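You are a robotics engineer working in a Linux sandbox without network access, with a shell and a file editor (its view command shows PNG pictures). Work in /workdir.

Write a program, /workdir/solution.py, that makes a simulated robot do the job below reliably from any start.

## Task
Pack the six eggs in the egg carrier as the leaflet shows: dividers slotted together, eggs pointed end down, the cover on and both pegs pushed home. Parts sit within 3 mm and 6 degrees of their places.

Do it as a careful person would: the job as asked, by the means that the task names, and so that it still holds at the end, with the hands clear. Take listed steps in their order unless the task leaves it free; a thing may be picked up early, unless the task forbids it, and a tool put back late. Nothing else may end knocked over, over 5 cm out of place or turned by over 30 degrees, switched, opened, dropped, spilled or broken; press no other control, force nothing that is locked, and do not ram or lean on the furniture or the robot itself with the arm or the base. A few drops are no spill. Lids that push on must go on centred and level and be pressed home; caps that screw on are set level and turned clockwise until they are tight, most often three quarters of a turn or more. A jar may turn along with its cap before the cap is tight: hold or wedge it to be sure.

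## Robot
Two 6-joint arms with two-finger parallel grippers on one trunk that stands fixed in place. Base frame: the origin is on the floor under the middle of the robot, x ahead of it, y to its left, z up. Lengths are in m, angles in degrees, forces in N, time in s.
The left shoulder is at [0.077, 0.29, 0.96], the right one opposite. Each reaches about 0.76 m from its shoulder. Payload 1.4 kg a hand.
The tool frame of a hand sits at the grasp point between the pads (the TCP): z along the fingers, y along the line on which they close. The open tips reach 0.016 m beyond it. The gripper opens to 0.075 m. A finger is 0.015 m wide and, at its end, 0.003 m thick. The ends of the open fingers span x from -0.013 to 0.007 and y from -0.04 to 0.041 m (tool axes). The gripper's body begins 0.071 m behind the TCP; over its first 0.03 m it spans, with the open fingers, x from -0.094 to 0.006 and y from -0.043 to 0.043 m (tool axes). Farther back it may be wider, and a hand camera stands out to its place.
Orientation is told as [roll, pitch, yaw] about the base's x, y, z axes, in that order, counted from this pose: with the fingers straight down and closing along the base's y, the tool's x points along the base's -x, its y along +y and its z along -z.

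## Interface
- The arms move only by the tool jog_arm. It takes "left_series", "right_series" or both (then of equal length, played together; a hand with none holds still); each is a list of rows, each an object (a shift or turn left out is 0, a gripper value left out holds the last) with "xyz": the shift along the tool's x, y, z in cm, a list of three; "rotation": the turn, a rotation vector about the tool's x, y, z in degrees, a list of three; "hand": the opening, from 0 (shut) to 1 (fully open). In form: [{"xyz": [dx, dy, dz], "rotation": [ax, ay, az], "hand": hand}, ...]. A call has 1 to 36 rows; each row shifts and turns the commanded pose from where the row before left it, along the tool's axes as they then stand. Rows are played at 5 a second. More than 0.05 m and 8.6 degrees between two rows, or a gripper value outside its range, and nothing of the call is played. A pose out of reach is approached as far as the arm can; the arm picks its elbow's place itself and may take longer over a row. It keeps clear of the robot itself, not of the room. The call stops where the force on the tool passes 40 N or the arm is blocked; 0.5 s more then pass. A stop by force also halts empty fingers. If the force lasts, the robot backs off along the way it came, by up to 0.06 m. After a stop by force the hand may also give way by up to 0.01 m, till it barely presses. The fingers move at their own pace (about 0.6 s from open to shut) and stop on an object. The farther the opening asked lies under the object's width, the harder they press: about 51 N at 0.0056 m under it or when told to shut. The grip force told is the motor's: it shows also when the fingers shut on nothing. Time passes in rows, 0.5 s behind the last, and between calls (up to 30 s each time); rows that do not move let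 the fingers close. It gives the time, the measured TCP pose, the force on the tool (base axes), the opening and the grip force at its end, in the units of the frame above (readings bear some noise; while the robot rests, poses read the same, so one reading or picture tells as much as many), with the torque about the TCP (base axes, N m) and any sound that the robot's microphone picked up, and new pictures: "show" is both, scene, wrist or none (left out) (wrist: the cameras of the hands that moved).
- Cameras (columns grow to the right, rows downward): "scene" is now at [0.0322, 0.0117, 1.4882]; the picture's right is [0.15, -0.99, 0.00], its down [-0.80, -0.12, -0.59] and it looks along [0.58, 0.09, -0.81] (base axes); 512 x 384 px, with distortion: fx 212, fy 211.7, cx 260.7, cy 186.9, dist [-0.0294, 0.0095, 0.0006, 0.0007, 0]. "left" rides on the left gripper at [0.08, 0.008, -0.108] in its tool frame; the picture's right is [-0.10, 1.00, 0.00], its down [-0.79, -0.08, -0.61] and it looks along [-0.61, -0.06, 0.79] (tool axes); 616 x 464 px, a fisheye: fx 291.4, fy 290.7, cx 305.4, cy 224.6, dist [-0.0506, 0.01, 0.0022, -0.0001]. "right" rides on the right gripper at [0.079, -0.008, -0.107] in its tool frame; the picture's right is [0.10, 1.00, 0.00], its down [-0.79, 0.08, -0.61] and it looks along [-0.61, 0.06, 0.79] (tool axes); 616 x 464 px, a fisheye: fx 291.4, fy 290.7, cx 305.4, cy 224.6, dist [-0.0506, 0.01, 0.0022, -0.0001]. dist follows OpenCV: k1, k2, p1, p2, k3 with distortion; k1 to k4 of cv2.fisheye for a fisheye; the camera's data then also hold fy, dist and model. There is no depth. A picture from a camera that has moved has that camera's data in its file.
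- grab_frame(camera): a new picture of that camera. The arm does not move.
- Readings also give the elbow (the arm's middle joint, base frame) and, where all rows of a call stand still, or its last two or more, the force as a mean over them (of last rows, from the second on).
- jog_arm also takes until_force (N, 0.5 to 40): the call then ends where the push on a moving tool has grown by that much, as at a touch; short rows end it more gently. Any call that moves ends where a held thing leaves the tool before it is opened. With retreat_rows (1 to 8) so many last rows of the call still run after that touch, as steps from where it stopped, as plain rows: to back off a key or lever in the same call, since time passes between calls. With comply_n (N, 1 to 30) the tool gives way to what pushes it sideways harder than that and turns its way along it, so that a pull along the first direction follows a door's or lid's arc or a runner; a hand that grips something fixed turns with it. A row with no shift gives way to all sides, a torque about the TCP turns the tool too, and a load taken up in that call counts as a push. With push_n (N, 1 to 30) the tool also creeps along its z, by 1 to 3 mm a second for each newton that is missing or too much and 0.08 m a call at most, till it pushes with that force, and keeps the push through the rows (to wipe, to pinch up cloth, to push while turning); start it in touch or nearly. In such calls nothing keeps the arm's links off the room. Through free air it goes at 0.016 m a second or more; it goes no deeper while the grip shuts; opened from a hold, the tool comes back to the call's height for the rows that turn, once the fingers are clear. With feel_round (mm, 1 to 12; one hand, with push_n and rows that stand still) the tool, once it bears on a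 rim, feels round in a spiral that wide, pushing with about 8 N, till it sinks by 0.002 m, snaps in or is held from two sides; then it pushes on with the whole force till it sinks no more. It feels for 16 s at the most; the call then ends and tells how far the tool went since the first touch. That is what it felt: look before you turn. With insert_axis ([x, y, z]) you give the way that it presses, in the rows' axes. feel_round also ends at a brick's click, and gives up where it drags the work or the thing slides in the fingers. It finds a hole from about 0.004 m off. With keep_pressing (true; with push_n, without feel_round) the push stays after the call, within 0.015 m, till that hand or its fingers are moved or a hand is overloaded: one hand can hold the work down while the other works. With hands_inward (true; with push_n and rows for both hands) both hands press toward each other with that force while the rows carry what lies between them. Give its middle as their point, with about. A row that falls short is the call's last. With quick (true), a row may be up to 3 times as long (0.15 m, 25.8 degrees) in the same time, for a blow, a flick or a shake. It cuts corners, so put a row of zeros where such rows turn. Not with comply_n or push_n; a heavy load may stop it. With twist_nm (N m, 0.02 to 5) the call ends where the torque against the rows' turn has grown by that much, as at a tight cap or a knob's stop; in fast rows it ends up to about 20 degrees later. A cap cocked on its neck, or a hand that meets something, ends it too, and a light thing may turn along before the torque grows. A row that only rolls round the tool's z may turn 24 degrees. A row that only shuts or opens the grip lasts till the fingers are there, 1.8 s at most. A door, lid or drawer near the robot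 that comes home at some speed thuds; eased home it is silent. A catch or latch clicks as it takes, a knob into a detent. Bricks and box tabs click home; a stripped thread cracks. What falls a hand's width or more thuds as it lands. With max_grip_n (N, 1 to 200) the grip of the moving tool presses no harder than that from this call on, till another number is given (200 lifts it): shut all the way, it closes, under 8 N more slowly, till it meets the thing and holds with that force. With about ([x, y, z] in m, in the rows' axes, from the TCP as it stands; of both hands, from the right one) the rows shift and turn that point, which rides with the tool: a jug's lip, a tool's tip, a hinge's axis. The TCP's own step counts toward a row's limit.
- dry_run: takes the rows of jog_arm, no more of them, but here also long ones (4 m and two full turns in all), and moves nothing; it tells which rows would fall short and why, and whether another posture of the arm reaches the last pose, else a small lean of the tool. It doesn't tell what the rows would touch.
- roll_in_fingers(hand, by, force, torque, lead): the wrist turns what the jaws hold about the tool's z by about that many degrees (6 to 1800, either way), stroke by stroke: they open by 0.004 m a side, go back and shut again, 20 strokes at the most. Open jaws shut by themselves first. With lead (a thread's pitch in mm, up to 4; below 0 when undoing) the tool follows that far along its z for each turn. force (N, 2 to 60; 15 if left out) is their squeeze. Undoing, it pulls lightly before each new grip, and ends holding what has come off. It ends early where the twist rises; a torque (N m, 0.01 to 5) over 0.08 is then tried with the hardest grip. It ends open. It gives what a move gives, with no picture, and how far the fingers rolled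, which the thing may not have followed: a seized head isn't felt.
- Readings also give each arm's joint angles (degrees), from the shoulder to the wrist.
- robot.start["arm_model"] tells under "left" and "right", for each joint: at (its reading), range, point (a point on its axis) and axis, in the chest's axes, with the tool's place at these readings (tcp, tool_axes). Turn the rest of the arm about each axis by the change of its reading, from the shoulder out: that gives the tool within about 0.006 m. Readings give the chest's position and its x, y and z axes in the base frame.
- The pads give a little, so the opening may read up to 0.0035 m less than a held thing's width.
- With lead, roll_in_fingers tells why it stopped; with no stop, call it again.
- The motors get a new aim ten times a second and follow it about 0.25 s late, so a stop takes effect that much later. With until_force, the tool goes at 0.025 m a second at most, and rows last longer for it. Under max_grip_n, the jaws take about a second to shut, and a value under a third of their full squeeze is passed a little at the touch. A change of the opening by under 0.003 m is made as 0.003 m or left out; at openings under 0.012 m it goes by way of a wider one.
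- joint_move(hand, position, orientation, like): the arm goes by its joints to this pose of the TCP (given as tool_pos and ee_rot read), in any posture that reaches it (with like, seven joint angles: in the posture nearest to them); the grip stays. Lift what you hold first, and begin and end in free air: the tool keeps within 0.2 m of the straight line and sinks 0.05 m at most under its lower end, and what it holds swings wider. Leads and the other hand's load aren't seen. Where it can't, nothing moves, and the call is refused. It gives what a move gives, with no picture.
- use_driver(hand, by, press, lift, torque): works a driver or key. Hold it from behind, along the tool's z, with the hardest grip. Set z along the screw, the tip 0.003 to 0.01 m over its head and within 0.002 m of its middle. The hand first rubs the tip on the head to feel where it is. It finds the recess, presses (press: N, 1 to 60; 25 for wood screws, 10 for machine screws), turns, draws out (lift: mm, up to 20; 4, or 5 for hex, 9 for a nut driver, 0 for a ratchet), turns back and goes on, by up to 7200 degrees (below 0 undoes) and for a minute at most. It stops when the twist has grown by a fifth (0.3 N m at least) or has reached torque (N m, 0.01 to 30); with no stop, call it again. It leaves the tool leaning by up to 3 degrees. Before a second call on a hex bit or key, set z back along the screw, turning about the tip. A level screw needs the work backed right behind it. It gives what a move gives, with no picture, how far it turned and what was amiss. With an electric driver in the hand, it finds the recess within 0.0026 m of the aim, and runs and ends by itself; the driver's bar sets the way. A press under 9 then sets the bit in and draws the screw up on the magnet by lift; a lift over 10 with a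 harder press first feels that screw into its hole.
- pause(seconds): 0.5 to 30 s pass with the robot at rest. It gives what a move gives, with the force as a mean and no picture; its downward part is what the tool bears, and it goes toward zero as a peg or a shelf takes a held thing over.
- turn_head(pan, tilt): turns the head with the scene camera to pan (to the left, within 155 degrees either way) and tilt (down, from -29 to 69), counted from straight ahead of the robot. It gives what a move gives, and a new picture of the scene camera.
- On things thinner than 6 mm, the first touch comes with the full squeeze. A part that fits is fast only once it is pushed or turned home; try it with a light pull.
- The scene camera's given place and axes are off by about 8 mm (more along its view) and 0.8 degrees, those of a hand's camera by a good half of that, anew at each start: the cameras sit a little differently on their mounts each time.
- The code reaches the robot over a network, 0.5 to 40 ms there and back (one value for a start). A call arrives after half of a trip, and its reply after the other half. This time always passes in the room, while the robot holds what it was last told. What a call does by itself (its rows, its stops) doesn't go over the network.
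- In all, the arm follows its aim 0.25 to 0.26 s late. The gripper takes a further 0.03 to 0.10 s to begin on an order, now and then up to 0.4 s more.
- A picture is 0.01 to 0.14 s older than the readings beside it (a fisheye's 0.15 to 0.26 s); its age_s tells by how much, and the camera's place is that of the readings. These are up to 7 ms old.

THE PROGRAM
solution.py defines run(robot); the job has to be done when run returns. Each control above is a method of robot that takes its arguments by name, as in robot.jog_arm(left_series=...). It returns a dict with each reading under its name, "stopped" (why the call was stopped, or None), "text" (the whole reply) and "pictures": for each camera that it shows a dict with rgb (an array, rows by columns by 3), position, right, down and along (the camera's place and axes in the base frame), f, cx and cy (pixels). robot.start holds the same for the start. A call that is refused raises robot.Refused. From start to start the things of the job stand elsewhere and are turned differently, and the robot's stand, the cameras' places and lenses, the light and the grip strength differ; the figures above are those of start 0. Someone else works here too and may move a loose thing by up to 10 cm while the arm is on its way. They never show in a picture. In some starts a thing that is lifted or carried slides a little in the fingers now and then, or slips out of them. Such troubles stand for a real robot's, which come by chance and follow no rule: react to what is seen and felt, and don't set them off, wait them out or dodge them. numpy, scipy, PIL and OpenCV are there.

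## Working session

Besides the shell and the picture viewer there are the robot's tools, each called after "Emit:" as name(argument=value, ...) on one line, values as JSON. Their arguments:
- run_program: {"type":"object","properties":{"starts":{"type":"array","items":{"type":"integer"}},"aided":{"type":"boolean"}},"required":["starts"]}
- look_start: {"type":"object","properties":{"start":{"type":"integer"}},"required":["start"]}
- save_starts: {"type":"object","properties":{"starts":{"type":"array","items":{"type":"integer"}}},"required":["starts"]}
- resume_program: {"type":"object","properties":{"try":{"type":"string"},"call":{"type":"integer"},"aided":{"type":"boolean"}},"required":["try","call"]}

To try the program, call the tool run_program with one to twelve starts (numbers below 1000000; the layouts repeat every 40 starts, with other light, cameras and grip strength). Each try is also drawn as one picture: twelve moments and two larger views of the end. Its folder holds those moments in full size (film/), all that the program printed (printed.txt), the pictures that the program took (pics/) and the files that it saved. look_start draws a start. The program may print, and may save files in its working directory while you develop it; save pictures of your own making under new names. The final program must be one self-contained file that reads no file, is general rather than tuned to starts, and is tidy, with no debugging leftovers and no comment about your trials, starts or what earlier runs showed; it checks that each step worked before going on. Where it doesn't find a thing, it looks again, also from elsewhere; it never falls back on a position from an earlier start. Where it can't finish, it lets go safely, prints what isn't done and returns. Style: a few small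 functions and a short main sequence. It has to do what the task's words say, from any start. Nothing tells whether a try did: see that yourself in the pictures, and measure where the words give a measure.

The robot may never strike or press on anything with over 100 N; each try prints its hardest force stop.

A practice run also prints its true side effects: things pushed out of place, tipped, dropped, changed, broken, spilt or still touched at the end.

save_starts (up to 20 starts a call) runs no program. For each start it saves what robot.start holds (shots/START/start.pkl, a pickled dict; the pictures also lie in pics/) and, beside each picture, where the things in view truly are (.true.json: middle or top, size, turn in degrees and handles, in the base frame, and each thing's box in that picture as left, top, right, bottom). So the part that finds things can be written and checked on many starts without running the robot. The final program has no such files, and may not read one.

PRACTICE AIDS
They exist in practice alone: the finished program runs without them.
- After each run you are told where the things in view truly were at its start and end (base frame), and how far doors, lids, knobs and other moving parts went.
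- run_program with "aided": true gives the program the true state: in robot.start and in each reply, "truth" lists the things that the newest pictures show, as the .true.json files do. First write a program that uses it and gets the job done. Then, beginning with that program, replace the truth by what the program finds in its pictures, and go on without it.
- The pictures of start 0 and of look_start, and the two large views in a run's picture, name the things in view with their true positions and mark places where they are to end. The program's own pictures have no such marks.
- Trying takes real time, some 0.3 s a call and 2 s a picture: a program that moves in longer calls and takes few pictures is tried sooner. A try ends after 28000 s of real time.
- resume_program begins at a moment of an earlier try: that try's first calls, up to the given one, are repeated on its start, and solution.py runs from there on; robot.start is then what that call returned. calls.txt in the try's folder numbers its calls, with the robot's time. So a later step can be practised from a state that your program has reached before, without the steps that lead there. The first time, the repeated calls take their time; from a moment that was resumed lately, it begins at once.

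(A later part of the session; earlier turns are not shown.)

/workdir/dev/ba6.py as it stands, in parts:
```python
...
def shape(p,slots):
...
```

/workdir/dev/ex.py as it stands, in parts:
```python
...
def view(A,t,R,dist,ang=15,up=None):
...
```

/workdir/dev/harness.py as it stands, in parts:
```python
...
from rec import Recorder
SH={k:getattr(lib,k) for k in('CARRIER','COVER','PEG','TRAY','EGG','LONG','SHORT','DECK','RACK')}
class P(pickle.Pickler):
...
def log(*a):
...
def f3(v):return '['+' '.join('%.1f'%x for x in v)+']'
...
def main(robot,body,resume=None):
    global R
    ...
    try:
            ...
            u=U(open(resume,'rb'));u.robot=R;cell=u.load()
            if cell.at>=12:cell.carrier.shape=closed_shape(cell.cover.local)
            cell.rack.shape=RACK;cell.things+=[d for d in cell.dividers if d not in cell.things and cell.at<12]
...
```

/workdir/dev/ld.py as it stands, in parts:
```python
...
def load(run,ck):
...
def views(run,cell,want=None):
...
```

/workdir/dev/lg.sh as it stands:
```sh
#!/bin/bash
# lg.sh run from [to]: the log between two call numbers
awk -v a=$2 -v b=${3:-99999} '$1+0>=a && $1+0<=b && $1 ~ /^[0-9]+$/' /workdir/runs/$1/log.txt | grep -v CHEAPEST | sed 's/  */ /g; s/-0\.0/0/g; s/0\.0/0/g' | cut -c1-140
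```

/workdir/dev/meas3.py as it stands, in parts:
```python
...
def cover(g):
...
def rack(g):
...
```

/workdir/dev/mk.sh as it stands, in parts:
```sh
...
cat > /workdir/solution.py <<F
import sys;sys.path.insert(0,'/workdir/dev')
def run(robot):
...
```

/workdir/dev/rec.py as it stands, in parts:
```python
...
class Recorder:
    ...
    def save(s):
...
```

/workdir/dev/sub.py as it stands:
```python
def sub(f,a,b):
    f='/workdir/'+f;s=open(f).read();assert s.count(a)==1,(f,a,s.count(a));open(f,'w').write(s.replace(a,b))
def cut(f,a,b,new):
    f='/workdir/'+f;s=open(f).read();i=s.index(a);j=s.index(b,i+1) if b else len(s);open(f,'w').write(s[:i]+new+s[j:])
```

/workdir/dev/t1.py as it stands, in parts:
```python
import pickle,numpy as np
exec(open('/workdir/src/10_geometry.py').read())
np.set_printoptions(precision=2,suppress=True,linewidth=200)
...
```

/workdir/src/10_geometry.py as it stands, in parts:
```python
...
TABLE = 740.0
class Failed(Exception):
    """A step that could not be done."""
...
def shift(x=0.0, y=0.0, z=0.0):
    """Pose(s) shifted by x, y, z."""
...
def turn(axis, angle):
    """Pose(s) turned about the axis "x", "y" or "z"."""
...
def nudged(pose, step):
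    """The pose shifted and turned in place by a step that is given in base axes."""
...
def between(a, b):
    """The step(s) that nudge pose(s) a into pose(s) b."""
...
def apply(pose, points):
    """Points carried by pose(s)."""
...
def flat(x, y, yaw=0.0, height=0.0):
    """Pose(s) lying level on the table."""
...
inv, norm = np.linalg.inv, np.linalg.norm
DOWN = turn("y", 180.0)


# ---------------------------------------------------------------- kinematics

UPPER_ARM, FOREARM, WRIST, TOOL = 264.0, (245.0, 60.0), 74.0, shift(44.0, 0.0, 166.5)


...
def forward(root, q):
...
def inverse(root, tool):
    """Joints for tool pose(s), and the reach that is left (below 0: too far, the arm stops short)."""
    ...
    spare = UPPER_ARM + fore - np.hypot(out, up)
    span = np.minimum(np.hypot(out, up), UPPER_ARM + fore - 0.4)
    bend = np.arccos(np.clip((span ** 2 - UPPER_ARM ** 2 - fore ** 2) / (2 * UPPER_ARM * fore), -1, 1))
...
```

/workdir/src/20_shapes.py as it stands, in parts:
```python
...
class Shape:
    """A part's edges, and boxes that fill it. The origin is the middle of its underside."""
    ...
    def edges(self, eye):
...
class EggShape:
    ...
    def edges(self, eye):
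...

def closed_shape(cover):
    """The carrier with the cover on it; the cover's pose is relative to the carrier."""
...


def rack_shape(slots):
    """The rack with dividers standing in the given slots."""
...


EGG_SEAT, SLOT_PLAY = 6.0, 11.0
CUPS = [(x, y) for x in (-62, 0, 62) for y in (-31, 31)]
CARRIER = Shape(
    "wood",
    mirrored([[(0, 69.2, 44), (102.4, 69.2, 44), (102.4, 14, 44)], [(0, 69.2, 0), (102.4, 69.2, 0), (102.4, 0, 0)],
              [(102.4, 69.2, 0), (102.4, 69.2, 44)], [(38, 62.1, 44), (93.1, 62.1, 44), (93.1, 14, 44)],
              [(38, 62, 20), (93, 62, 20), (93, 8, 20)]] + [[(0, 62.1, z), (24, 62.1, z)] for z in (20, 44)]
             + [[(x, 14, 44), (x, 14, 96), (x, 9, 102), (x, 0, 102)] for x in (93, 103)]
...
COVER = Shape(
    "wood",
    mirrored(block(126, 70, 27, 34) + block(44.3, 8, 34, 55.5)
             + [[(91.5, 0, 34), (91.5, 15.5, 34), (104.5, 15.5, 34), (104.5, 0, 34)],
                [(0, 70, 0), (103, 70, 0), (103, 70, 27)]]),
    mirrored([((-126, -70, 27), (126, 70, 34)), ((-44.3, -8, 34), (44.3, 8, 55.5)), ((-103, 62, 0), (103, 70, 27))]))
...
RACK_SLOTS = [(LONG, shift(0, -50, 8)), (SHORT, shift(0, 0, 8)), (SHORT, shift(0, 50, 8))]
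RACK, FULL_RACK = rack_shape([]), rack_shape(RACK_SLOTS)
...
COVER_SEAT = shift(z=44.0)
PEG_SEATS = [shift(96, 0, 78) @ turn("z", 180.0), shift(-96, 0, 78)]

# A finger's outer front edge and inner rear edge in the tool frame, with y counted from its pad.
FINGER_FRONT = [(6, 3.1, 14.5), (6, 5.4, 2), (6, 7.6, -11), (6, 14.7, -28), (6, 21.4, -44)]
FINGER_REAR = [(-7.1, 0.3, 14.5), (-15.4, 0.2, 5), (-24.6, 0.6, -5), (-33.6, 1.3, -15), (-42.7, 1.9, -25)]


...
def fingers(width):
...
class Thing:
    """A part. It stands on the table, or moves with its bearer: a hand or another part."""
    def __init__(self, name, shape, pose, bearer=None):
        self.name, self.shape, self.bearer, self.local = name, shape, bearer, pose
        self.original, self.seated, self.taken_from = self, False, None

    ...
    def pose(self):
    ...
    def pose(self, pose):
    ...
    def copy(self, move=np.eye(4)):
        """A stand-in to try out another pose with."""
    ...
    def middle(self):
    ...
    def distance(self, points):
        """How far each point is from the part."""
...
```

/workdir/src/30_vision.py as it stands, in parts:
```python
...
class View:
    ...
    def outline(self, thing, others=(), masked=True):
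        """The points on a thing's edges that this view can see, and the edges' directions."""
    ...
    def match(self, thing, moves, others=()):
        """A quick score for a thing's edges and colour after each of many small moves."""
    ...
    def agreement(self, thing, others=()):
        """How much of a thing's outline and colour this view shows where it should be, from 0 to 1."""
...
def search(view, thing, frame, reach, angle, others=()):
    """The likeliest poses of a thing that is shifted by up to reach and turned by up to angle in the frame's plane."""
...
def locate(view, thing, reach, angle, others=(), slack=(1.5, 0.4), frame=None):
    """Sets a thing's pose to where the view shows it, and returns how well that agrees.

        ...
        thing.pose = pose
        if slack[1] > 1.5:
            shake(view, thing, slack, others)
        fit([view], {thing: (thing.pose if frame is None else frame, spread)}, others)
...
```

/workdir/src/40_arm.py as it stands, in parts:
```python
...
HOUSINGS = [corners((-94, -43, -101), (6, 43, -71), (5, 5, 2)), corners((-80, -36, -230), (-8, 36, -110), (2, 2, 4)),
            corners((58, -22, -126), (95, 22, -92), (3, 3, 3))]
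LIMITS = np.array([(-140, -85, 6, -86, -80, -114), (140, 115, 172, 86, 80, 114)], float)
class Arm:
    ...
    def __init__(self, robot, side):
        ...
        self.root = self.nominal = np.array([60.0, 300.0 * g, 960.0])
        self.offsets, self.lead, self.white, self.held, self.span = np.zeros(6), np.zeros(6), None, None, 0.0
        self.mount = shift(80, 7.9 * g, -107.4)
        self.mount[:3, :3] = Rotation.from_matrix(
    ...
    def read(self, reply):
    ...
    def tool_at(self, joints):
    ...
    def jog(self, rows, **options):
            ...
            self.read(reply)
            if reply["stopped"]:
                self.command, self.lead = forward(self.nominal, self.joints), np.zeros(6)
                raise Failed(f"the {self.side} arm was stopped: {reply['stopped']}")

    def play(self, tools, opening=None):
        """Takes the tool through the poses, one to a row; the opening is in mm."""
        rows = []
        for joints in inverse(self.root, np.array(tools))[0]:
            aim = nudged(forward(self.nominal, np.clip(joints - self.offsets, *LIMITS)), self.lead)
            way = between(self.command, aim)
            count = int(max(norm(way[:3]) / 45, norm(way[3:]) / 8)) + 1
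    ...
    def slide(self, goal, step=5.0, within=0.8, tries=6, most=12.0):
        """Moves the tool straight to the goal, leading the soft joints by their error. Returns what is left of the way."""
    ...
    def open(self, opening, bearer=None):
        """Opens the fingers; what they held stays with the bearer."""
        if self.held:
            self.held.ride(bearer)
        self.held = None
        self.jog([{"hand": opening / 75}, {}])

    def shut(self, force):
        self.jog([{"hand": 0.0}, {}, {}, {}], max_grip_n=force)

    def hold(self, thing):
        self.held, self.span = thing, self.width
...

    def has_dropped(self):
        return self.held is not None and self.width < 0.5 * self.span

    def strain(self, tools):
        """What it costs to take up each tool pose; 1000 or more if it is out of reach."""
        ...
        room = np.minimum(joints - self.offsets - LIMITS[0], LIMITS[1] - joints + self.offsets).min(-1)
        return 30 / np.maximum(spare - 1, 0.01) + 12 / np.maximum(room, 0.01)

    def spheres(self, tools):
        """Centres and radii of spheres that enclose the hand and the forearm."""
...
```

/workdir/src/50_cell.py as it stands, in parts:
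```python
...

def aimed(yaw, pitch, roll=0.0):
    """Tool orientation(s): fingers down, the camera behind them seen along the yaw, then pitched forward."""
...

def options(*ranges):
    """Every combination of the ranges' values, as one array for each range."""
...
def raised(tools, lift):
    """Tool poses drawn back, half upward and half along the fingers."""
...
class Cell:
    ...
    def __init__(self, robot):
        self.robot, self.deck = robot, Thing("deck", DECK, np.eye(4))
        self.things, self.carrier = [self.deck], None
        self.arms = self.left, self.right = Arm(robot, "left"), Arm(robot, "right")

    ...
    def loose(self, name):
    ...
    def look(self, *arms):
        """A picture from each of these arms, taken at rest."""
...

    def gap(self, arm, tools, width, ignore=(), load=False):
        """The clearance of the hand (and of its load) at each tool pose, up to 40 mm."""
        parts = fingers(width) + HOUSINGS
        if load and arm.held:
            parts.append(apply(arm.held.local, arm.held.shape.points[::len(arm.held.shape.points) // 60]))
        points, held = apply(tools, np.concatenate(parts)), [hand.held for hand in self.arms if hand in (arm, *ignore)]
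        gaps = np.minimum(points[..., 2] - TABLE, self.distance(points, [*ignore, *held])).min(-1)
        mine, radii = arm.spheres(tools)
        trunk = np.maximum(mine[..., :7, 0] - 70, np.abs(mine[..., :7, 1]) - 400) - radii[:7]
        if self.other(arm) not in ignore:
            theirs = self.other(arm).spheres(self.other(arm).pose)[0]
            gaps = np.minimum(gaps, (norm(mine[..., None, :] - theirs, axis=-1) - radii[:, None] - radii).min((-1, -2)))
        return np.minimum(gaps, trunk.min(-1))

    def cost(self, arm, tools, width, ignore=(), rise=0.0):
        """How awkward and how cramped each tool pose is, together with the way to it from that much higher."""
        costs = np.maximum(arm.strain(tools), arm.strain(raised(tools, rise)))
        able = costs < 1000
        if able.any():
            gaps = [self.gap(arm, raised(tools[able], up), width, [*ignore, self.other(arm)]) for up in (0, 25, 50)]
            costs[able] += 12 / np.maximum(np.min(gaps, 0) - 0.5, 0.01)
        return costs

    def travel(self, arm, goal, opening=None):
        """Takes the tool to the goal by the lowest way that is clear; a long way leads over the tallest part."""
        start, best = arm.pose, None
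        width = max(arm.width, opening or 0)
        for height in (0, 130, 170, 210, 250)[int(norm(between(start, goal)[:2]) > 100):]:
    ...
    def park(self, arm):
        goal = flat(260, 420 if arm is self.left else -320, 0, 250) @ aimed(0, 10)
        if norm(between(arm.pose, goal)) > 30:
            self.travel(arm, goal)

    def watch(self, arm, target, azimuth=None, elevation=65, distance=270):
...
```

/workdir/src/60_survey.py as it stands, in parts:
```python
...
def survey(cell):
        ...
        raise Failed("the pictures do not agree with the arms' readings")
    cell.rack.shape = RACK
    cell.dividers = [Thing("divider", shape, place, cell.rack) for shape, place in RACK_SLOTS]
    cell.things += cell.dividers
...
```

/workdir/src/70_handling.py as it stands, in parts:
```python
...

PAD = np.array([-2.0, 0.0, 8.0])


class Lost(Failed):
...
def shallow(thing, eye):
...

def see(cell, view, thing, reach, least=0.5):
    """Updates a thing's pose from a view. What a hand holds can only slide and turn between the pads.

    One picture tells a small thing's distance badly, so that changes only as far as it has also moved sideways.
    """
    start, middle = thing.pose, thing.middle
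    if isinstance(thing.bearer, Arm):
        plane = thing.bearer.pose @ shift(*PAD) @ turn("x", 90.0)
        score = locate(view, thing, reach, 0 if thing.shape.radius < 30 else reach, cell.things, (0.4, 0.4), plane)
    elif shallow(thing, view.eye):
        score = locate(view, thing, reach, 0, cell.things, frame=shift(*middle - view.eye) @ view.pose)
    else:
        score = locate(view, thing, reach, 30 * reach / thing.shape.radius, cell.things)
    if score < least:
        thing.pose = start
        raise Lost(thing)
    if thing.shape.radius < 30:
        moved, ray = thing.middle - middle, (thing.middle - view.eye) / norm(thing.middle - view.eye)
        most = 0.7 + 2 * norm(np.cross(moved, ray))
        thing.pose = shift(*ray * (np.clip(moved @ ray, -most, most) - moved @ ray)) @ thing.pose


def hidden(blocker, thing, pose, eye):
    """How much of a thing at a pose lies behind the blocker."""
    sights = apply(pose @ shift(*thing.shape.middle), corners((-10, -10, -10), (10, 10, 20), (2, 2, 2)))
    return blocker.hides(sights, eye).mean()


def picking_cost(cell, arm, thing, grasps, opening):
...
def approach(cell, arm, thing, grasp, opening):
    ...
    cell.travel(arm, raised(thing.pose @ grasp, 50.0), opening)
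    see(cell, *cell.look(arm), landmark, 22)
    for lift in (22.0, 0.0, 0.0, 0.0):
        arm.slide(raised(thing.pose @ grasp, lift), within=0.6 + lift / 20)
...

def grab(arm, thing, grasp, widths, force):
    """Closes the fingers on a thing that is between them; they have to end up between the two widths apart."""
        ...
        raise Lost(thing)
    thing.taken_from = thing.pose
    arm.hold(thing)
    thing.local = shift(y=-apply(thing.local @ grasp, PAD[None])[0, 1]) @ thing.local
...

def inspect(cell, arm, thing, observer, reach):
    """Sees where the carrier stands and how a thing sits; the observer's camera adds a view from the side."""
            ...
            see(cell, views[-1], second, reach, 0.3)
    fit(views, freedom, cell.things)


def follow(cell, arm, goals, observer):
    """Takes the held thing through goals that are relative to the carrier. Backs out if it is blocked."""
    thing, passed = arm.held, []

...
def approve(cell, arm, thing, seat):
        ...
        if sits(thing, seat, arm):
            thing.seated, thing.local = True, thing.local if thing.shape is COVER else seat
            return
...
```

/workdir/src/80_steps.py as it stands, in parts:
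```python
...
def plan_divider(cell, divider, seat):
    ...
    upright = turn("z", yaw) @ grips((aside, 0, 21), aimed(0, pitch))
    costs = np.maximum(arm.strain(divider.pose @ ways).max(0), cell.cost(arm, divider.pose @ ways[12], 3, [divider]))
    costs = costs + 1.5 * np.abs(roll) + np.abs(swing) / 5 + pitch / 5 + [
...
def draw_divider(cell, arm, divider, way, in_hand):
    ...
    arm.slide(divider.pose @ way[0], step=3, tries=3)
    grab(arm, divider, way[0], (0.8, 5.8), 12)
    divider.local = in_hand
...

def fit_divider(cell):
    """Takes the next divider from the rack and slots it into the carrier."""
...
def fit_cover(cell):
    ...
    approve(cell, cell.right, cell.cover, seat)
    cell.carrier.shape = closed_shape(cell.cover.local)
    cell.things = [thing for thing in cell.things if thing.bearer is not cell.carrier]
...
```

```bash
cd /workdir; cp -r src /workdir/dev/src_033; python3 - <<'E'
import sys;sys.path.insert(0,'/workdir/dev')
from sub import *
sub('src/10_geometry.py','UPPER_ARM + fore - 0.4)','UPPER_ARM + fore - 2.5)')
# arm
sub('src/40_arm.py','''        self.offsets, self.lead, self.white, self.held, self.span = np.zeros(6), np.zeros(6), None, None, 0.0
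''','''        self.rest = shift(260, 420 if side == "left" else -320, TABLE + 250) @ aimed(0, 10)
        self.offsets, self.lead, self.white = np.zeros(6), np.zeros(6), None
        self.held, self.span, self.force = None, 0.0, 0.0
''')
sub('src/40_arm.py','''            if reply["stopped"]:
                self.command, self.lead = forward(self.nominal, self.joints), np.zeros(6)
                raise Failed(f"the {self.side} arm was stopped: {reply['stopped']}")
''','''            if reply["stopped"] or any("out of reach" in reading for reading in reply):
                self.command, self.lead = forward(self.nominal, self.joints), np.zeros(6)
                raise Failed(f"the {self.side} arm was stopped: {reply['stopped'] or 'it can go no farther'}")
''')
sub('src/40_arm.py','''        for joints in inverse(self.root, np.array(tools))[0]:
            aim = nudged(forward(self.nominal, np.clip(joints - self.offsets, *LIMITS)), self.lead)
''','''        for joints in inverse(self.root, np.array([nudged(tool, self.lead) for tool in tools]))[0]:
            aim = forward(self.nominal, np.clip(joints - self.offsets, *LIMITS))
''')
sub('src/40_arm.py','''    def shut(self, force):
        self.jog([{"hand": 0.0}, {}, {}, {}], max_grip_n=force)
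''','''    def shut(self, force):
        self.force = force
        self.jog([{"hand": 0.0}, {}, {}, {}], max_grip_n=force)
''')
sub('src/40_arm.py','''        return self.held is not None and self.width < 0.5 * self.span
''','''        if self.held:
            self.shut(self.force)
        return self.held is not None and self.width < 0.4 * self.span
''')
sub('src/40_arm.py','30 / np.maximum(spare - 1, 0.01)','45 / np.maximum(spare - 4, 0.01)')
cut('src/50_cell.py','def aimed(','def options(','')
sub('src/10_geometry.py','''DOWN = turn("y", 180.0)
''','''DOWN = turn("y", 180.0)


def aimed(yaw, pitch, roll=0.0):
    """Tool orientation(s): fingers down, the camera behind them seen along the yaw, then pitched forward."""
    return turn("z", yaw) @ turn("y", -np.asarray(pitch)) @ turn("x", roll) @ DOWN
''')
# cell
sub('src/50_cell.py','''        self.things, self.carrier = [self.deck], None
''','''        self.things, self.carrier, self.wall = [self.deck], None, -450.0
        self.setbacks, self.random = 0, np.random.default_rng(0)
''')
cut('src/50_cell.py','    def gap(self','    def travel(','''    def gap(self, arm, tools, width, ignore=(), load=False):
        """The clearance of the hand (and of its load) at each tool pose, up to 40 mm. An ignored arm is at rest."""
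        if len(tools) > 200:
            return np.concatenate([self.gap(arm, some, width, ignore, load) for some in np.array_split(tools, 4)])
        parts, other = fingers(width) + HOUSINGS, self.other(arm)
        if load and arm.held:
            parts.append(apply(arm.held.local, arm.held.shape.points[::len(arm.held.shape.points) // 60]))
        points, held = apply(tools, np.concatenate(parts)), [hand.held for hand in self.arms if hand in (arm, *ignore)]
        gaps = np.minimum(points[..., 2] - TABLE, self.distance(points, [*ignore, *held])).min(-1)
        (mine, radii), (theirs, _) = arm.spheres(tools), other.spheres(other.rest if other in ignore else other.pose)
        trunk = np.maximum(mine[:, :7, 0] - 70, np.abs(mine[:, :7, 1]) - 400) - radii[:7]
        apart = norm(mine[:, :, None] - theirs, axis=-1) - radii[:, None] - radii
        return np.min([gaps, trunk.min(1), apart.min((1, 2)), (mine[..., 1] - radii - self.wall).min(1)], 0)

    def cost(self, arm, tools, width, ignore=(), rise=0.0):
        """How awkward and how cramped each tool pose is, together with the way to it from that much higher.

        After setbacks chance has a share in it, so that a step is not tried in the same way again.
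        """
        costs = np.maximum(arm.strain(tools), arm.strain(raised(tools, rise)))
        able = costs < 1000
        if able.any():
            gaps = [self.gap(arm, raised(tools[able], up), width, [*ignore, self.other(arm)]) for up in (0, 25, 50)]
            costs[able] += 12 / np.maximum(np.min(gaps, 0) - 0.5, 0.01)
        return costs + 3 * max(self.setbacks - 1, 0) * self.random.random(costs.shape)

''')
sub('src/50_cell.py','''        goal = flat(260, 420 if arm is self.left else -320, 0, 250) @ aimed(0, 10)
        if norm(between(arm.pose, goal)) > 30:
            self.travel(arm, goal)
''','''        if norm(between(arm.pose, arm.rest)) > 30:
            self.travel(arm, arm.rest)
''')
sub('src/60_survey.py','''    cell.rack.shape = RACK
''','''    cell.rack.shape, cell.wall = RACK, cell.tray.middle[1] - TRAY_TO_WALL
''')
sub('src/20_shapes.py','EGG_SEAT, SLOT_PLAY = 6.0, 11.0','EGG_SEAT, SLOT_PLAY, TRAY_TO_WALL = 6.0, 11.0, 350.0')
cut('src/20_shapes.py','def closed_shape(','def rack_shape(','')
sub('src/20_shapes.py','''PEG_SEATS = [shift(96, 0, 78) @ turn("z", 180.0), shift(-96, 0, 78)]
''','''PEG_SEATS = [shift(96, 0, 78) @ turn("z", 180.0), shift(-96, 0, 78)]

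# With the cover on, the carrier is told by the cover's edges.
COVERED = Shape("wood", [apply(COVER_SEAT, line) for line in COVER.lines],
                [*CARRIER.boxes, *apply(COVER_SEAT, COVER.boxes), ((-93, -62.5, 20), (93, 62.5, 71))])
''')
sub('src/80_steps.py','cell.carrier.shape = closed_shape(cell.cover.local)','cell.carrier.shape = COVERED')
sub('src/70_handling.py','thing.seated, thing.local = True, thing.local if thing.shape is COVER else seat','thing.seated, thing.local = True, seat')
sub('src/70_handling.py','''    fit(views, freedom, cell.things)
''','''    fit(views, freedom, cell.things)
    if carrier.shape is COVERED:
        posts = Thing("posts", CARRIER, carrier.pose)
        fit(views, {posts: (posts.pose, COVER_PLAY)}, cell.things)
        carrier.pose = posts.pose
''')
sub('src/70_handling.py','''PAD = np.array([-2.0, 0.0, 8.0])
''','''PAD = np.array([-2.0, 0.0, 8.0])
COVER_PLAY = np.array([1.0, 1.0, 0.05, 0.02, 0.02, 0.4])
''')
sub('dev/harness.py',"cell.carrier.shape=closed_shape(cell.cover.local)","cell.carrier.shape=COVERED")
sub('dev/harness.py',"'DECK','RACK')","'DECK','RACK','COVERED')")
E
grep -n "def true_things" -A22 dev/t5.py; head -3 dev/t7.py
```

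```text
12:def true_things(s):
13-    T=truth(s);mm=lambda t:np.array(t['centre'][:2])*1000;L=mm(T['long divider'][0]);x0,y0=L-(163,515)
14-    out=[Thing('carrier',CARRIER,flat(*mm(T['egg carrier'][0]),T['egg carrier'][0]['yaw'])),Thing('cover',COVER,flat(*mm(T['carrier cover'][0]),T['carrier cover'][0]['yaw'])),
15-      Thing('rack',rack_shape(RACK_SLOTS),flat(L[0]+50,L[1],-90)),Thing('tray',TRAY,flat(x0+37.5,y0-75,90))]
16-    out+=[Thing('egg',EGG,flat(*mm(t),0,t['foot_top_z'][0]*1000-740)) for t in T['brown egg']]+[Thing('peg',PEG,flat(*mm(t),t['yaw']+180)) for t in T['locking peg']]
17-    return out
18-if __name__=='__main__':
19-  ims=[]
20-  for s in(0,14,16):
21-    cell,V,P,C=calib(s);T=true_things(s)
22-    for v in(V[0],V[1],V[4],V[7]):
23-        r=[]
24-        for t in T:
25-            g=t.pose
26-            if v.at(v.free,v.project(apply(g,t.shape.points))).mean()<.5:continue
27-            a=locate(v,t,15,5,T,(2.5,.7));r.append('%s %.2f'%(t.name,a)+str(between(g,t.pose)[:3].round().astype(int)))
28-        print('  ',*r);ims.append(draw(v,T,T,sc=1.0))
29-        T=true_things(s)
30-  sheet(ims,3)
from t5 import *
st=pickle.load(open('/workdir/shots/0/start.pkl','rb'))
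def fake_cell(s):
```

```bash
cd /workdir; python3 - <<'E'
import sys;sys.path.insert(0,'/workdir/dev')
from sub import *
sub('src/30_vision.py','        if slack[1] > 1.5:\n','        if slack[0] > 5:\n')
cut('src/70_handling.py','def see(','def hidden(','''def see(cell, view, thing, reach, least=0.5):
    """Updates a thing's pose from a view. What a hand holds can only slide and turn between the pads."""
    start, middle, small = thing.pose, thing.middle, thing.shape.radius < 30
    if isinstance(thing.bearer, Arm):
        plane = thing.bearer.pose @ shift(*PAD) @ turn("x", 90.0)
        score = locate(view, thing, reach, 0 if small else reach, cell.things, (0.4, 0.4), plane)
    elif shallow(thing, view.eye):
        score = locate(view, thing, reach, 0, cell.things, frame=shift(*middle - view.eye) @ view.pose)
    else:
        slack = max(reach / 4 * small, 1.5), 0.4
        score = locate(view, thing, reach, 30 * reach / thing.shape.radius, cell.things, slack)
    if score < least:
        thing.pose = start
        raise Lost(thing)
    if small:
        doubt_distance(cell, view, thing, middle, score)


def doubt_distance(cell, view, thing, before, score):
    """One picture tells a small thing's distance badly, so a large change of that is kept only if it fits better."""
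    found, moved, ray = thing.pose, thing.middle - before, (thing.middle - view.eye) / norm(thing.middle - view.eye)
    most = 0.7 + 2 * norm(np.cross(moved, ray))
    thing.pose = shift(*ray * (np.clip(moved @ ray, -most, most) - moved @ ray)) @ found
    if view.agreement(thing, cell.things) < score - 0.15:
        thing.pose = found


''')
E
cat > dev/e1.py <<'E'
"""first looks at eggs and pegs, replayed"""
from ld import *
import re
for run in sys.argv[1:]:
    L=open(f'/workdir/runs/{run}/log.txt').read().split('\n');jobs=[];ck=None
    for i,l in enumerate(L):
        m=re.search(r'CHECKPOINT (\d+)',l)
        if m:ck=m[1];fresh=True
        if re.search('APPROACH (egg|peg)',l) and fresh:
            fresh=False;name=l.split()[-1];s=[]
            for k in L[i+1:]:
                if 'shut' in k or 'FAILED' in k:break
                m=re.match(r'\s*(\d+)\s+see . %s (\S+)'%name,k)
                if m:s.append((int(m[1]),m[2]))
            jobs.append((ck,name,s))
    for ck,name,s in jobs:
        cell=load(run,ck);V=views(run,cell,{c for c,_ in s});v=V[s[-1][0]]
        tip=v.arm.tool_at(v.joints)[:3,3];t=min(cell.loose(name),key=lambda t:norm(t.middle-tip));p=t.middle;r=[]
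        for i,(c,old) in enumerate(s):
            try:see(cell,V[c],t,6 if i else 22,.3)
            except Lost:r.append('lost');continue
            r.append('%s>%.2f %s'%(old,V[c].agreement(t,cell.things),H.f3(t.middle-p)));p=t.middle
        print(run[4:],s[0][0],v.arm.side[0],name,*r[:3],sep='  ')
E
python3 dev/e1.py 033_start{14,16,7,9}
```

```text
start14  431  l  egg  0.95>0.94 [-1.9 -4.3 3.1]  0.85>0.84 [-0.3 0.2 0.9]  0.72>0.71 [0.3 0.1 0.4]
start14  516  r  egg  0.75>0.73 [0.4 2.2 0.1]  0.78>0.80 [-0.6 -0.1 0.5]  0.65>0.66 [0.3 0.4 -0.2]
start14  609  l  egg  0.47>0.77 [-3.0 -3.9 9.5]
start14  712  l  egg  0.69>0.73 [-0.5 -2.9 6.1]  0.62>0.62 [-0.5 0.4 0.8]  0.56>0.56 [0.1 -0.7 0.2]
start14  810  l  egg  0.63>0.69 [0.0 -1.7 6.8]  0.71>0.72 [-0.2 -0.1 0.1]  0.72>0.71 [1.2 0.4 0.1]
start16  423  l  egg  0.91>0.89 [-2.3 -5.0 6.8]  0.80>0.78 [-0.0 0.4 0.8]  0.77>0.79 [1.1 1.1 0.0]
start16  500  l  egg  0.76>0.80 [-2.2 0.2 4.1]  0.62>0.64 [-1.1 0.1 1.2]  0.63>0.64 [0.4 0.7 0.4]
start16  583  l  egg  0.53>0.75 [-2.8 -4.5 8.3]  0.48>0.73 [-0.1 -0.5 0.3]  0.49>0.68 [0.8 1.4 0.6]
start16  682  l  egg  0.48>0.85 [-0.9 -4.6 7.0]
start16  785  l  egg  0.50>0.74 [-3.6 -4.7 9.8]  0.43>0.69 [-0.2 0.4 1.2]  0.32>0.68 [1.1 1.7 -0.6]
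start7  460  r  egg  0.81>0.78 [-1.8 -0.4 1.9]  0.52>0.57 [-1.4 2.1 -0.3]  0.58>0.59 [1.0 -1.7 0.5]
start7  569  r  egg  0.79>0.77 [-0.7 -1.9 2.2]  0.74>0.72 [-0.2 0.3 0.2]  0.71>0.69 [0.1 -0.5 -0.3]
start7  638  r  egg  0.84>0.82 [-0.9 -0.4 0.6]  0.86>0.86 [-0.5 -0.7 0.2]  0.82>0.81 [0.2 0.0 0.0]
start7  714  r  egg  0.79>0.73 [-1.3 3.5 -2.1]  0.77>0.73 [-1.7 -0.1 2.2]  0.79>0.81 [-0.3 -1.1 0.6]
start7  798  r  egg  0.86>0.85 [-1.9 -0.1 0.0]  0.78>0.79 [0.0 -0.2 -0.0]  0.82>0.80 [-0.3 1.0 0.5]
start7  878  r  egg  0.93>0.94 [0.0 -1.5 0.4]  0.90>0.91 [-0.0 -0.2 0.4]  0.87>0.89 [-0.1 0.1 0.8]
start7  1178  r  peg  0.93>0.92 [-0.0 0.2 2.1]  0.92>0.87 [-0.5 -0.3 0.1]  0.88>0.86 [-0.1 -0.4 0.1]
start7  1298  r  peg  0.89>0.89 [3.7 2.1 1.1]  0.87>0.87 [0.3 -0.1 1.2]  0.83>0.81 [-0.6 0.5 0.4]
start9  467  r  egg  0.60>0.59 [0.0 0.1 1.4]  0.64>0.62 [-0.9 2.5 -0.6]  0.53>0.53 [0.4 -0.7 -0.2]
start9  560  r  egg  0.52>0.50 [0.1 3.6 1.0]  0.68>0.68 [-0.1 0.9 -0.0]  0.78>0.78 [-0.2 0.2 0.0]
start9  633  r  egg  0.78>0.80 [0.1 2.3 -0.0]  0.79>0.76 [0.1 -0.1 0.1]  0.83>0.84 [-0.0 1.2 0.1]
start9  723  r  egg  0.77>0.80 [-0.4 0.4 0.4]  0.78>0.78 [0.0 0.6 -0.2]  0.88>0.86 [-0.2 0.1 -0.3]
start9  795  r  egg  0.80>0.80 [-0.2 0.4 -0.5]  0.72>0.73 [-0.5 0.8 0.1]  0.66>0.66 [0.4 0.4 0.1]
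start9  872  r  egg  0.72>0.73 [0.4 -3.8 -0.8]  0.79>0.79 [0.1 0.7 -0.1]  0.74>0.72 [-0.3 0.2 -0.0]
start9  1056  r  peg  0.91>0.90 [1.2 0.6 -3.0]  0.85>0.84 [0.6 0.4 0.0]  0.86>0.87 [-1.1 1.1 0.6]
start9  1172  r  peg  0.89>0.91 [0.1 3.3 -3.3]  lost
```

```bash
cd /workdir; dev/lg.sh 033_start9 1168 1215 | cut -c1-130;  dev/lg.sh 033_start8 40 60 | cut -c1-130; dev/lg.sh 033_start12 1235 1252 | cut -c1-130; python3 dev/dbg.py 033_start9 2 1172-1181; cp pics/m.png pics/a.png; python3 dev/dbg.py 033_start8 2 41-44; cp pics/m.png pics/b.png;  python3 dev/dbg.py 033_start12 2 1250-1250; python3 - <<'E'
from PIL import Image
A=[Image.open(f'/workdir/pics/{n}.png') for n in 'abm']
W=Image.new('RGB',(1232,700));W.paste(A[0],(0,0));W.paste(A[1].crop((0,0,616,350)),(0,350));W.paste(A[2].crop((0,0,616,350)),(616,350));W.save('/workdir/pics/m.png')
E
```

```text
1169 see r carrier 0.78 moved [-1.5 -1.9 0.1 -0.2 0.1 0]
1169 see r peg 0.89 moved [0.5 0.2 -0.2 0 0 -0.6]
1169 => peg [-95.7 -0.7 77.5] ypr [-0.5 -0.1 -0.1] F [0.2 0.2 -0.2]
1169 APPROVE peg
1169 CHECKPOINT 13
1169 ##### peg 2 of 2
1169 APPROACH peg
1170 travel r [540.6 -350.9 814.3] q [-8. 49. 70. 51. 20. 64.]
1172 see r peg 0.89 moved [-0.5 2.2 -1.8 -0.1 0 0.9]
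1179 slide r 7 calls way [1.9 6.5 -32.8] err [-0.4 1.2 -0.4 0 0.2 0.2] lead [-1.5 2.9 -2.3]
1181 see r peg 02 moved [3.7 -1.1 -0.1 0 0 -0.4]
1181 FAILED in approach : the peg is not where it was
1181 RECOVER
1188 slide r 6 calls way [-3.5 -6.6 38.6] err [0 0.2 0.8 0.2 0 -0.1] lead [1.3 0 5.5]
1188 REFIND peg
1189 travel r [500.9 -297.3 948.8] q [ 1. 33. 70. 63. -11. -37.]
1192 travel r [490.3 -373.8 948.8] q [-10. 31. 72. 62. 10. 31.]
1194 APPROACH peg
1195 travel r [595.3 -360 845.9] q [-7. 50. 64. 39. -0. -3.]
1197 see r peg 0.78 moved [1.5 3.0 -0.9 -0.1 -0.1 0.6]
1198 travel r [597.7 -372.3 810.1] q [-13. 67. 40. 63. 30. 68.]
1200 see r peg 0.93 moved [-1.2 -0.1 -0.6 -0.1 0 0.5]
1206 slide r 6 calls way [1.7 6.8 -27.4] err [0.7 0.4 0.5 0 -0.2 0] lead [-0.8 2.2 -2.4]
1208 see r peg 0.92 moved [0.4 3.2 -0.3 -0.1 -0.1 0.3]
 40 dec[0 0 0] car[466.4 39.7 740] cov[336.7 333.5 740] tra[336.2 -201.5 740] rac[510.9 392.6 740] div[460.9 392.7 748.0] div[510.
 40 CHECKPOINT 1
 40 ##### bringing the carrier near
 40 APPROACH carrier
 41 travel l [260 420 990] q [ 27. -7. 109. 71. -6. -32.]
 42 travel r [363.5 5.6 888.4] q [ 46. 32. 83. 50. -6. -25.]
 44 see r carrier 0.23 moved [16.1 18.0 -1.1 0 0.3 2.5]
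 44 FAILED in approach : the carrier is not where it was
 44 RECOVER
 44 REFIND carrier
 45 travel r [260 -320 990] q [ -5. -17. 116. 69. 1. 6.]
 46 travel l [430.4 92.8 985.1] q [-28. 31. 63. 72. -11. -38.]
 49 travel l [403.4 51.8 985.1] q [-36. 30. 67. 69. 4. 12.]
 51 BRING_CARRIER
 51 APPROACH carrier
 52 travel l [392.9 90 892.2] q [-27. 37. 75. 69. -1. 40.]
 54 see l carrier 0.91 moved [-0.4 1.6 -0.6 0 0.1 0.2]
1235 shut r 17.0
1239 slide r 4 calls way [-2.2 -6.2 23.1] err [0.5 0.7 0.8 0.2 -0.1 -0.1] lead [0.8 -3.4 3.0]
1239 PUT
1240 travel r [292.5 31.6 873.0] q [ 51. 17. 112. 24. 18. 40.]
1242 see r carrier 0.61 moved [-0.3 0.3 0.7 -0.1 0.1 -0.1]
1242 see r peg 0.86 moved [0 -1.0 0.8 0 0 0]
1242 => peg [-49.7 39.3 110.1] ypr [-89.8 -0.2 0.6] grip [12.7 -16.0 26.7] F [0.3 0.2 1.1]
1248 slide r 6 calls way [-1.3 0 -18.2] err [0.4 -0.4 -0.1 -0.2 0.1 -0.1] lead [-2.0 -1.4 -4.0]
1250 see r carrier 0.48 moved [0.1 -0.4 -0.2 -0.2 -0.3 0]
1250 FAILED in inspect : the carrier is not where it was
1252 slide r 1 calls way [-0.9 0.7 -0.4] err [0.8 -0.7 0.4 -0.2 0.2 -0.1] lead [-0.5 0.4 -0.3]
1252 RECOVER
2
1
1
```

View /workdir/pics/m.png

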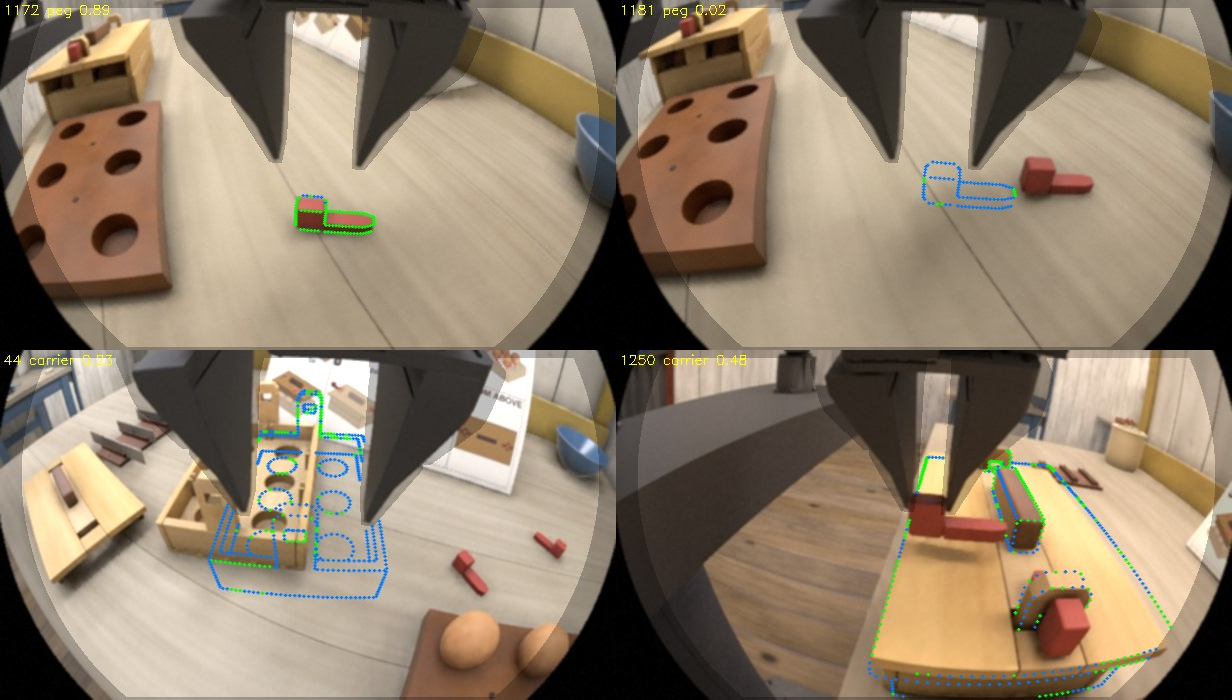

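```bash
cd /workdir; cat > dev/fin.py <<'E'
"""fin.py RUN..: the last true pose of each part relative to the carrier (worst errors), and the troubles"""
from lib import *
for run in sys.argv[1:]:
    d=f'/workdir/runs/{run}/'
    if not os.path.exists(d+'rec.pkl'):print(run,'no record');continue
    st,log=pickle.load(open(d+'rec.pkl','rb'));last={}
    seats={'brown egg':[(x,y,34) for x,y in CUPS],'long divider':[(0,0,32)],'short divider':[(31,0,32),(-31,0,32)],'carrier cover':[(0,0,72)],'locking peg':[(96,0,88),(-96,0,88)]};ref=None
    for i,(n,k,r) in enumerate(log):
        T=r.get('truth') or [];C=[t for t in T if t['name']=='egg carrier']
        if not C:continue
        C=flat(*np.array(C[0]['centre'][:2])*1000,C[0]['yaw'])
        if ref is not None and C[:3,0]@ref<0:C=C@turn('z',180.)
        ref=C[:3,0]
        for t in T:
            p=apply(inv(C),np.array([t['centre']])*1000)[0]
            for s in seats.get(t['name'],[]):
                if norm(p-s)<14:last[t['name'],s]=(norm(p-s),t['tilt'])
    out=[]
    for nm,S in seats.items():out.append(nm.split()[0][:5]+' '+' '.join('%.0f/%s'%last[nm,s] if (nm,s) in last else '-' for s in S))
    print(run[4:],len(log),' | '.join(out))
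E
python3 dev/fin.py 019_start{1,2} 033_start{6,7,8,9,10,11,12,14,16}
python3 - <<'E'
import sys;sys.path.insert(0,'/workdir/dev')
from sub import *
f='src/70_handling.py'
cut(f,'    see(cell, *cell.look(arm), landmark, 22)\n','def grab(','''    see(cell, *cell.look(arm), landmark, 22, 0.4)
    if arm.strain(thing.pose @ grasp) > 30:
        raise Failed(f"the {thing.name} is farther off than it seemed")
    for lift in (22.0, 0.0, 0.0, 0.0):
        arm.slide(raised(thing.pose @ grasp, lift), within=0.6 + lift / 20)
        see(cell, *cell.look(arm), landmark, 6, 0.35)
        miss = norm((inv(thing.pose @ grasp) @ arm.pose)[:3, 3] * (0.5, 1, 0.5))
        if miss < 0.9:
            break
    if miss > 3:
        raise Failed(f"the fingers do not get round the {thing.name}")


''')
sub(f,'    thing.taken_from = thing.pose\n','    thing.origin = thing.bearer, thing.local\n')
sub('src/20_shapes.py','self.original, self.seated, self.taken_from = self, False, None','self.original, self.seated, self.origin = self, False, None')
cut(f,'def inspect(','def follow(','''def put_back(cell, arm):
    """Sets the held thing down where it was taken from."""
    thing = arm.held
    place = Thing(thing.name, thing.shape, thing.origin[1], thing.origin[0])
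    cell.park(cell.other(arm))
    cell.travel(arm, shift(z=45.0) @ place.pose @ inv(thing.local))
    arm.slide(place.pose @ inv(thing.local), step=4, most=6)
    withdraw(arm, arm.width + 10)
    thing.bearer, thing.local = thing.origin


def see_carrier(cell, view, reach, least=0.4):
    """Updates the carrier's pose. Under the cover only its posts show, which have some play in the slots."""
    see(cell, view, cell.carrier, reach, least)
    if cell.carrier.shape is COVERED:
        fit([view], {cell.carrier: (cell.carrier.pose, CARRIER_DOUBT)}, cell.things)
        posts = Thing("posts", CARRIER, cell.carrier.pose)
        fit([view], {posts: (posts.pose, COVER_PLAY)}, cell.things)
        cell.carrier.pose = posts.pose


def inspect(cell, arm, thing, observer, reach):
    """Sees where the carrier stands and how a thing sits; the observer's camera adds a view from the side."""
    carrier, views = cell.carrier, cell.look(*filter(None, (arm, observer)))
    first, second = (thing, carrier) if thing.shape is COVER else (carrier, thing)
    see(cell, views[0], first, reach, 0.4)
    if carrier.shape is COVERED:
        find_posts(cell, views[0])
    freedom = {thing: (thing.pose, np.full(6, reach / 16 if observer else 0.2))}
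    if carrier.shape is CARRIER:
        freedom = {carrier: (carrier.pose, CARRIER_DOUBT), **freedom}
    if observer:
        twin = first.copy()
        locate(views[1], twin, 10, 2, cell.things, (2.5, 0.7))
        views[1].pose = first.pose @ inv(twin.pose) @ views[1].pose
        freedom[views[1]] = carrier.pose, np.repeat([2, 0.5], 3)
    if len(views[-1].outline(second, cell.things)[0]) > 30:
        if reach > 5 or views[-1].agreement(second, cell.things) < 0.4:
            see(cell, views[-1], second, reach, 0.3)
    fit(views, freedom, cell.things)


''')
cut(f,'def see_carrier(','def inspect(','''def find_posts(cell, view):
    """Refines the covered carrier's pose by its posts, which have some play in the cover's slots."""
    fit([view], {cell.carrier: (cell.carrier.pose, CARRIER_DOUBT)}, cell.things)
    posts = Thing("posts", CARRIER, cell.carrier.pose)
    fit([view], {posts: (posts.pose, COVER_PLAY)}, cell.things)
    cell.carrier.pose = posts.pose


''')
sub(f,'COVER_PLAY = np.array([1.0, 1.0, 0.05, 0.02, 0.02, 0.4])','CARRIER_DOUBT, COVER_PLAY = np.array([(2, 2, 2, 0.5, 0.5, 1), (1, 1, 0.05, 0.02, 0.02, 0.4)])')
f='src/80_steps.py'
cut(f,'    grab(arm, divider, way[0], (0.8','def fit_divider(','''    way = divider.pose @ way
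    grab(arm, divider, inv(divider.pose) @ way[0], (0.8, 5.8), 12)
    divider.local, divider.origin = in_hand, (cell.rack, RACK_SLOTS[0][1])
    arm.play(shift(*arm.pose[:3, 3] - way[0, :3, 3]) @ way)
    if arm.has_dropped(40):
        raise Lost(divider)


''')
sub('src/40_arm.py','''    def has_dropped(self):
        if self.held:
            self.shut(self.force)
''','''    def has_dropped(self, force=None):
        """Shuts the fingers again on what they should hold, and tells whether they are empty."""
        if self.held:
            self.shut(force or self.force)
''')
sub(f,'costs = np.maximum(arm.strain(divider.pose @ ways).max(0), cell.cost(arm, divider.pose @ ways[12], 3, [divider]))','costs = arm.strain(divider.pose @ ways).max(0) + cell.cost(arm, divider.pose @ ways[12], 3, [divider])')
E
python3 dev/a3.py
```

```text
start1 1599 brown 0/0 1/1 0/1 1/1 1/1 1/1 | long 0/0 | short 1/0 1/0 | carri 2/0 | locki 1/0 0/0
start2 1449 brown 0/0 1/0 0/1 1/0 1/2 1/0 | long 0/0 | short 1/0 1/0 | carri 1/0 | locki 2/0 0/0
start6 1978 brown 1/0 1/3 0/1 1/1 0/0 1/1 | long 1/0 | short 1/0 0/0 | carri 1/1 | locki 3/1 -
start7 1495 brown 1/1 1/2 0/0 1/2 0/1 1/0 | long 0/0 | short 1/0 1/0 | carri 1/0 | locki 1/0 0/0
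start8 1322 brown 0/0 0/0 0/0 1/2 0/0 0/0 | long 1/0 | short 1/0 0/0 | carri 2/0 | locki 2/0 0/0
start9 1381 brown 0/1 1/0 0/0 1/1 0/2 1/0 | long 0/0 | short 0/0 0/0 | carri 1/0 | locki 0/0 0/0
start10 1498 brown 1/7 0/1 1/1 1/9 1/1 0/0 | long 1/0 | short 1/0 1/0 | carri 1/0 | locki 1/0 1/0
start11 1480 brown 0/0 0/0 1/0 0/1 1/0 1/0 | long 1/0 | short 1/0 1/0 | carri 1/0 | locki 2/0 1/0
start12 1468 brown 1/2 1/0 1/2 1/0 1/0 0/1 | long 0/0 | short 1/0 1/0 | carri 1/0 | locki 0/0 1/0
start14 941 brown 1/0 0/3 1/0 0/2 - - | long 0/0 | short 0/0 1/0 | carri - | locki - -
start16 874 brown - - 0/0 0/9 0/1 0/0 | long 0/0 | short 0/0 0/0 | carri - | locki - -
0  -14  [610. 390.]  r3 p-10>-10 a0 y-1 sp22  r11 p0>0 a14 y1 sp20  r24 p-10>-47 a-14 y-1 sp16
0  0  [610. 390.]  r0 p-10>-10 a0 y-1 sp20  r8 p0>0 a14 y1 sp20  r21 p-10>-48 a-14 y-1 sp18
0  12  [610. 390.]  r0 p-10>-10 a0 y-1 sp31  r6 p0>0 a14 y1 sp21  r18 p-10>-48 a-14 y-1 sp18
4  -14  [610. 440.]  r5 p-10>-10 a0 y-1 sp21  r11 p0>0 a14 y1 sp14  r23 p-19>-56 a-14 y-1 sp15
4  0  [610. 440.]  r2 p-10>-10 a0 y-1 sp19  r9 p0>0 a14 y1 sp19  r20 p-20>-57 a-14 y-1 sp17
4  12  [610. 440.]  r0 p-10>-10 a0 y-1 sp20  r7 p0>0 a14 y1 sp21  r17 p-20>-58 a-14 y-1 sp17
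5  -14  [610. 340.]  r2 p-10>-10 a0 y-1 sp23  r11 p10>10 a14 y1 sp21  r24 p0>-37 a-14 y-1 sp17
5  0  [610. 340.]  r0 p-10>-10 a0 y-1 sp26  r8 p10>10 a14 y1 sp20  r21 p0>-38 a-14 y-1 sp19
5  12  [610. 340.]  r0 p-10>-10 a0 y-1 sp37  r6 p10>10 a14 y1 sp21  r18 p0>-38 a-14 y-1 sp18
1  -14  [560. 490.]  r0 p-10>-10 a0 y-1 sp26  r4 p0>0 a14 y1 sp18  r14 p-20>-58 a-14 y-1 sp15
1  0  [560. 490.]  r0 p-10>-10 a0 y-1 sp39  r2 p0>0 a14 y1 sp21  r11 p0>0 a14 y1 sp18
1  12  [560. 490.]  r0 p-10>-10 a0 y-1 sp50  r0 p0>0 a14 y1 sp22  r9 p0>0 a14 y1 sp20
7  -14  [560. 390.]  r0 p-10>-10 a0 y-1 sp54  r1 p0>0 a14 y1 sp18  r11 p0>0 a14 y1 sp20
7  0  [560. 390.]  r0 p-10>-10 a0 y-1 sp68  r0 p0>0 a14 y1 sp27  r8 p0>0 a14 y1 sp20
7  12  [560. 390.]  r0 p-10>-10 a0 y-1 sp79  r0 p0>0 a14 y1 sp38  r6 p0>0 a14 y1 sp21
34  -14  [560. 290.]  r0 p10>10 a0 y1 sp62  r2 p0>0 a-14 y-1 sp22  r11 p0>0 a-14 y-1 sp19
34  0  [560. 290.]  r0 p10>10 a0 y1 sp76  r0 p0>0 a-14 y-1 sp26  r8 p0>0 a-14 y-1 sp19
34  12  [560. 290.]  r0 p10>10 a0 y1 sp88  r0 p0>0 a-14 y-1 sp37  r6 p0>0 a-14 y-1 sp20
2  -14  [510. 440.]  r0 p-10>-10 a0 y-1 sp89  r0 p0>0 a14 y1 sp56  r2 p0>0 a14 y1 sp18
2  0  [510. 440.]  r0 p-10>-10 a0 y-1 sp102  r0 p0>0 a14 y1 sp69  r0 p0>0 a14 y1 sp21
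2  12  [510. 440.]  r0 p-10>-10 a0 y-1 sp113  r0 p0>0 a-14 y-1 sp48  r0 p0>0 a14 y1 sp33
38  -14  [510. 490.]  r0 p-10>-10 a0 y-1 sp71  r0 p0>0 a14 y1 sp45  r4 p0>0 a14 y1 sp18
38  0  [510. 490.]  r0 p-10>-10 a0 y-1 sp84  r0 p0>0 a14 y1 sp58  r2 p0>0 a14 y1 sp21
38  12  [510. 490.]  r0 p-10>-10 a0 y-1 sp94  r0 p0>0 a14 y1 sp69  r0 p0>0 a14 y1 sp22
```

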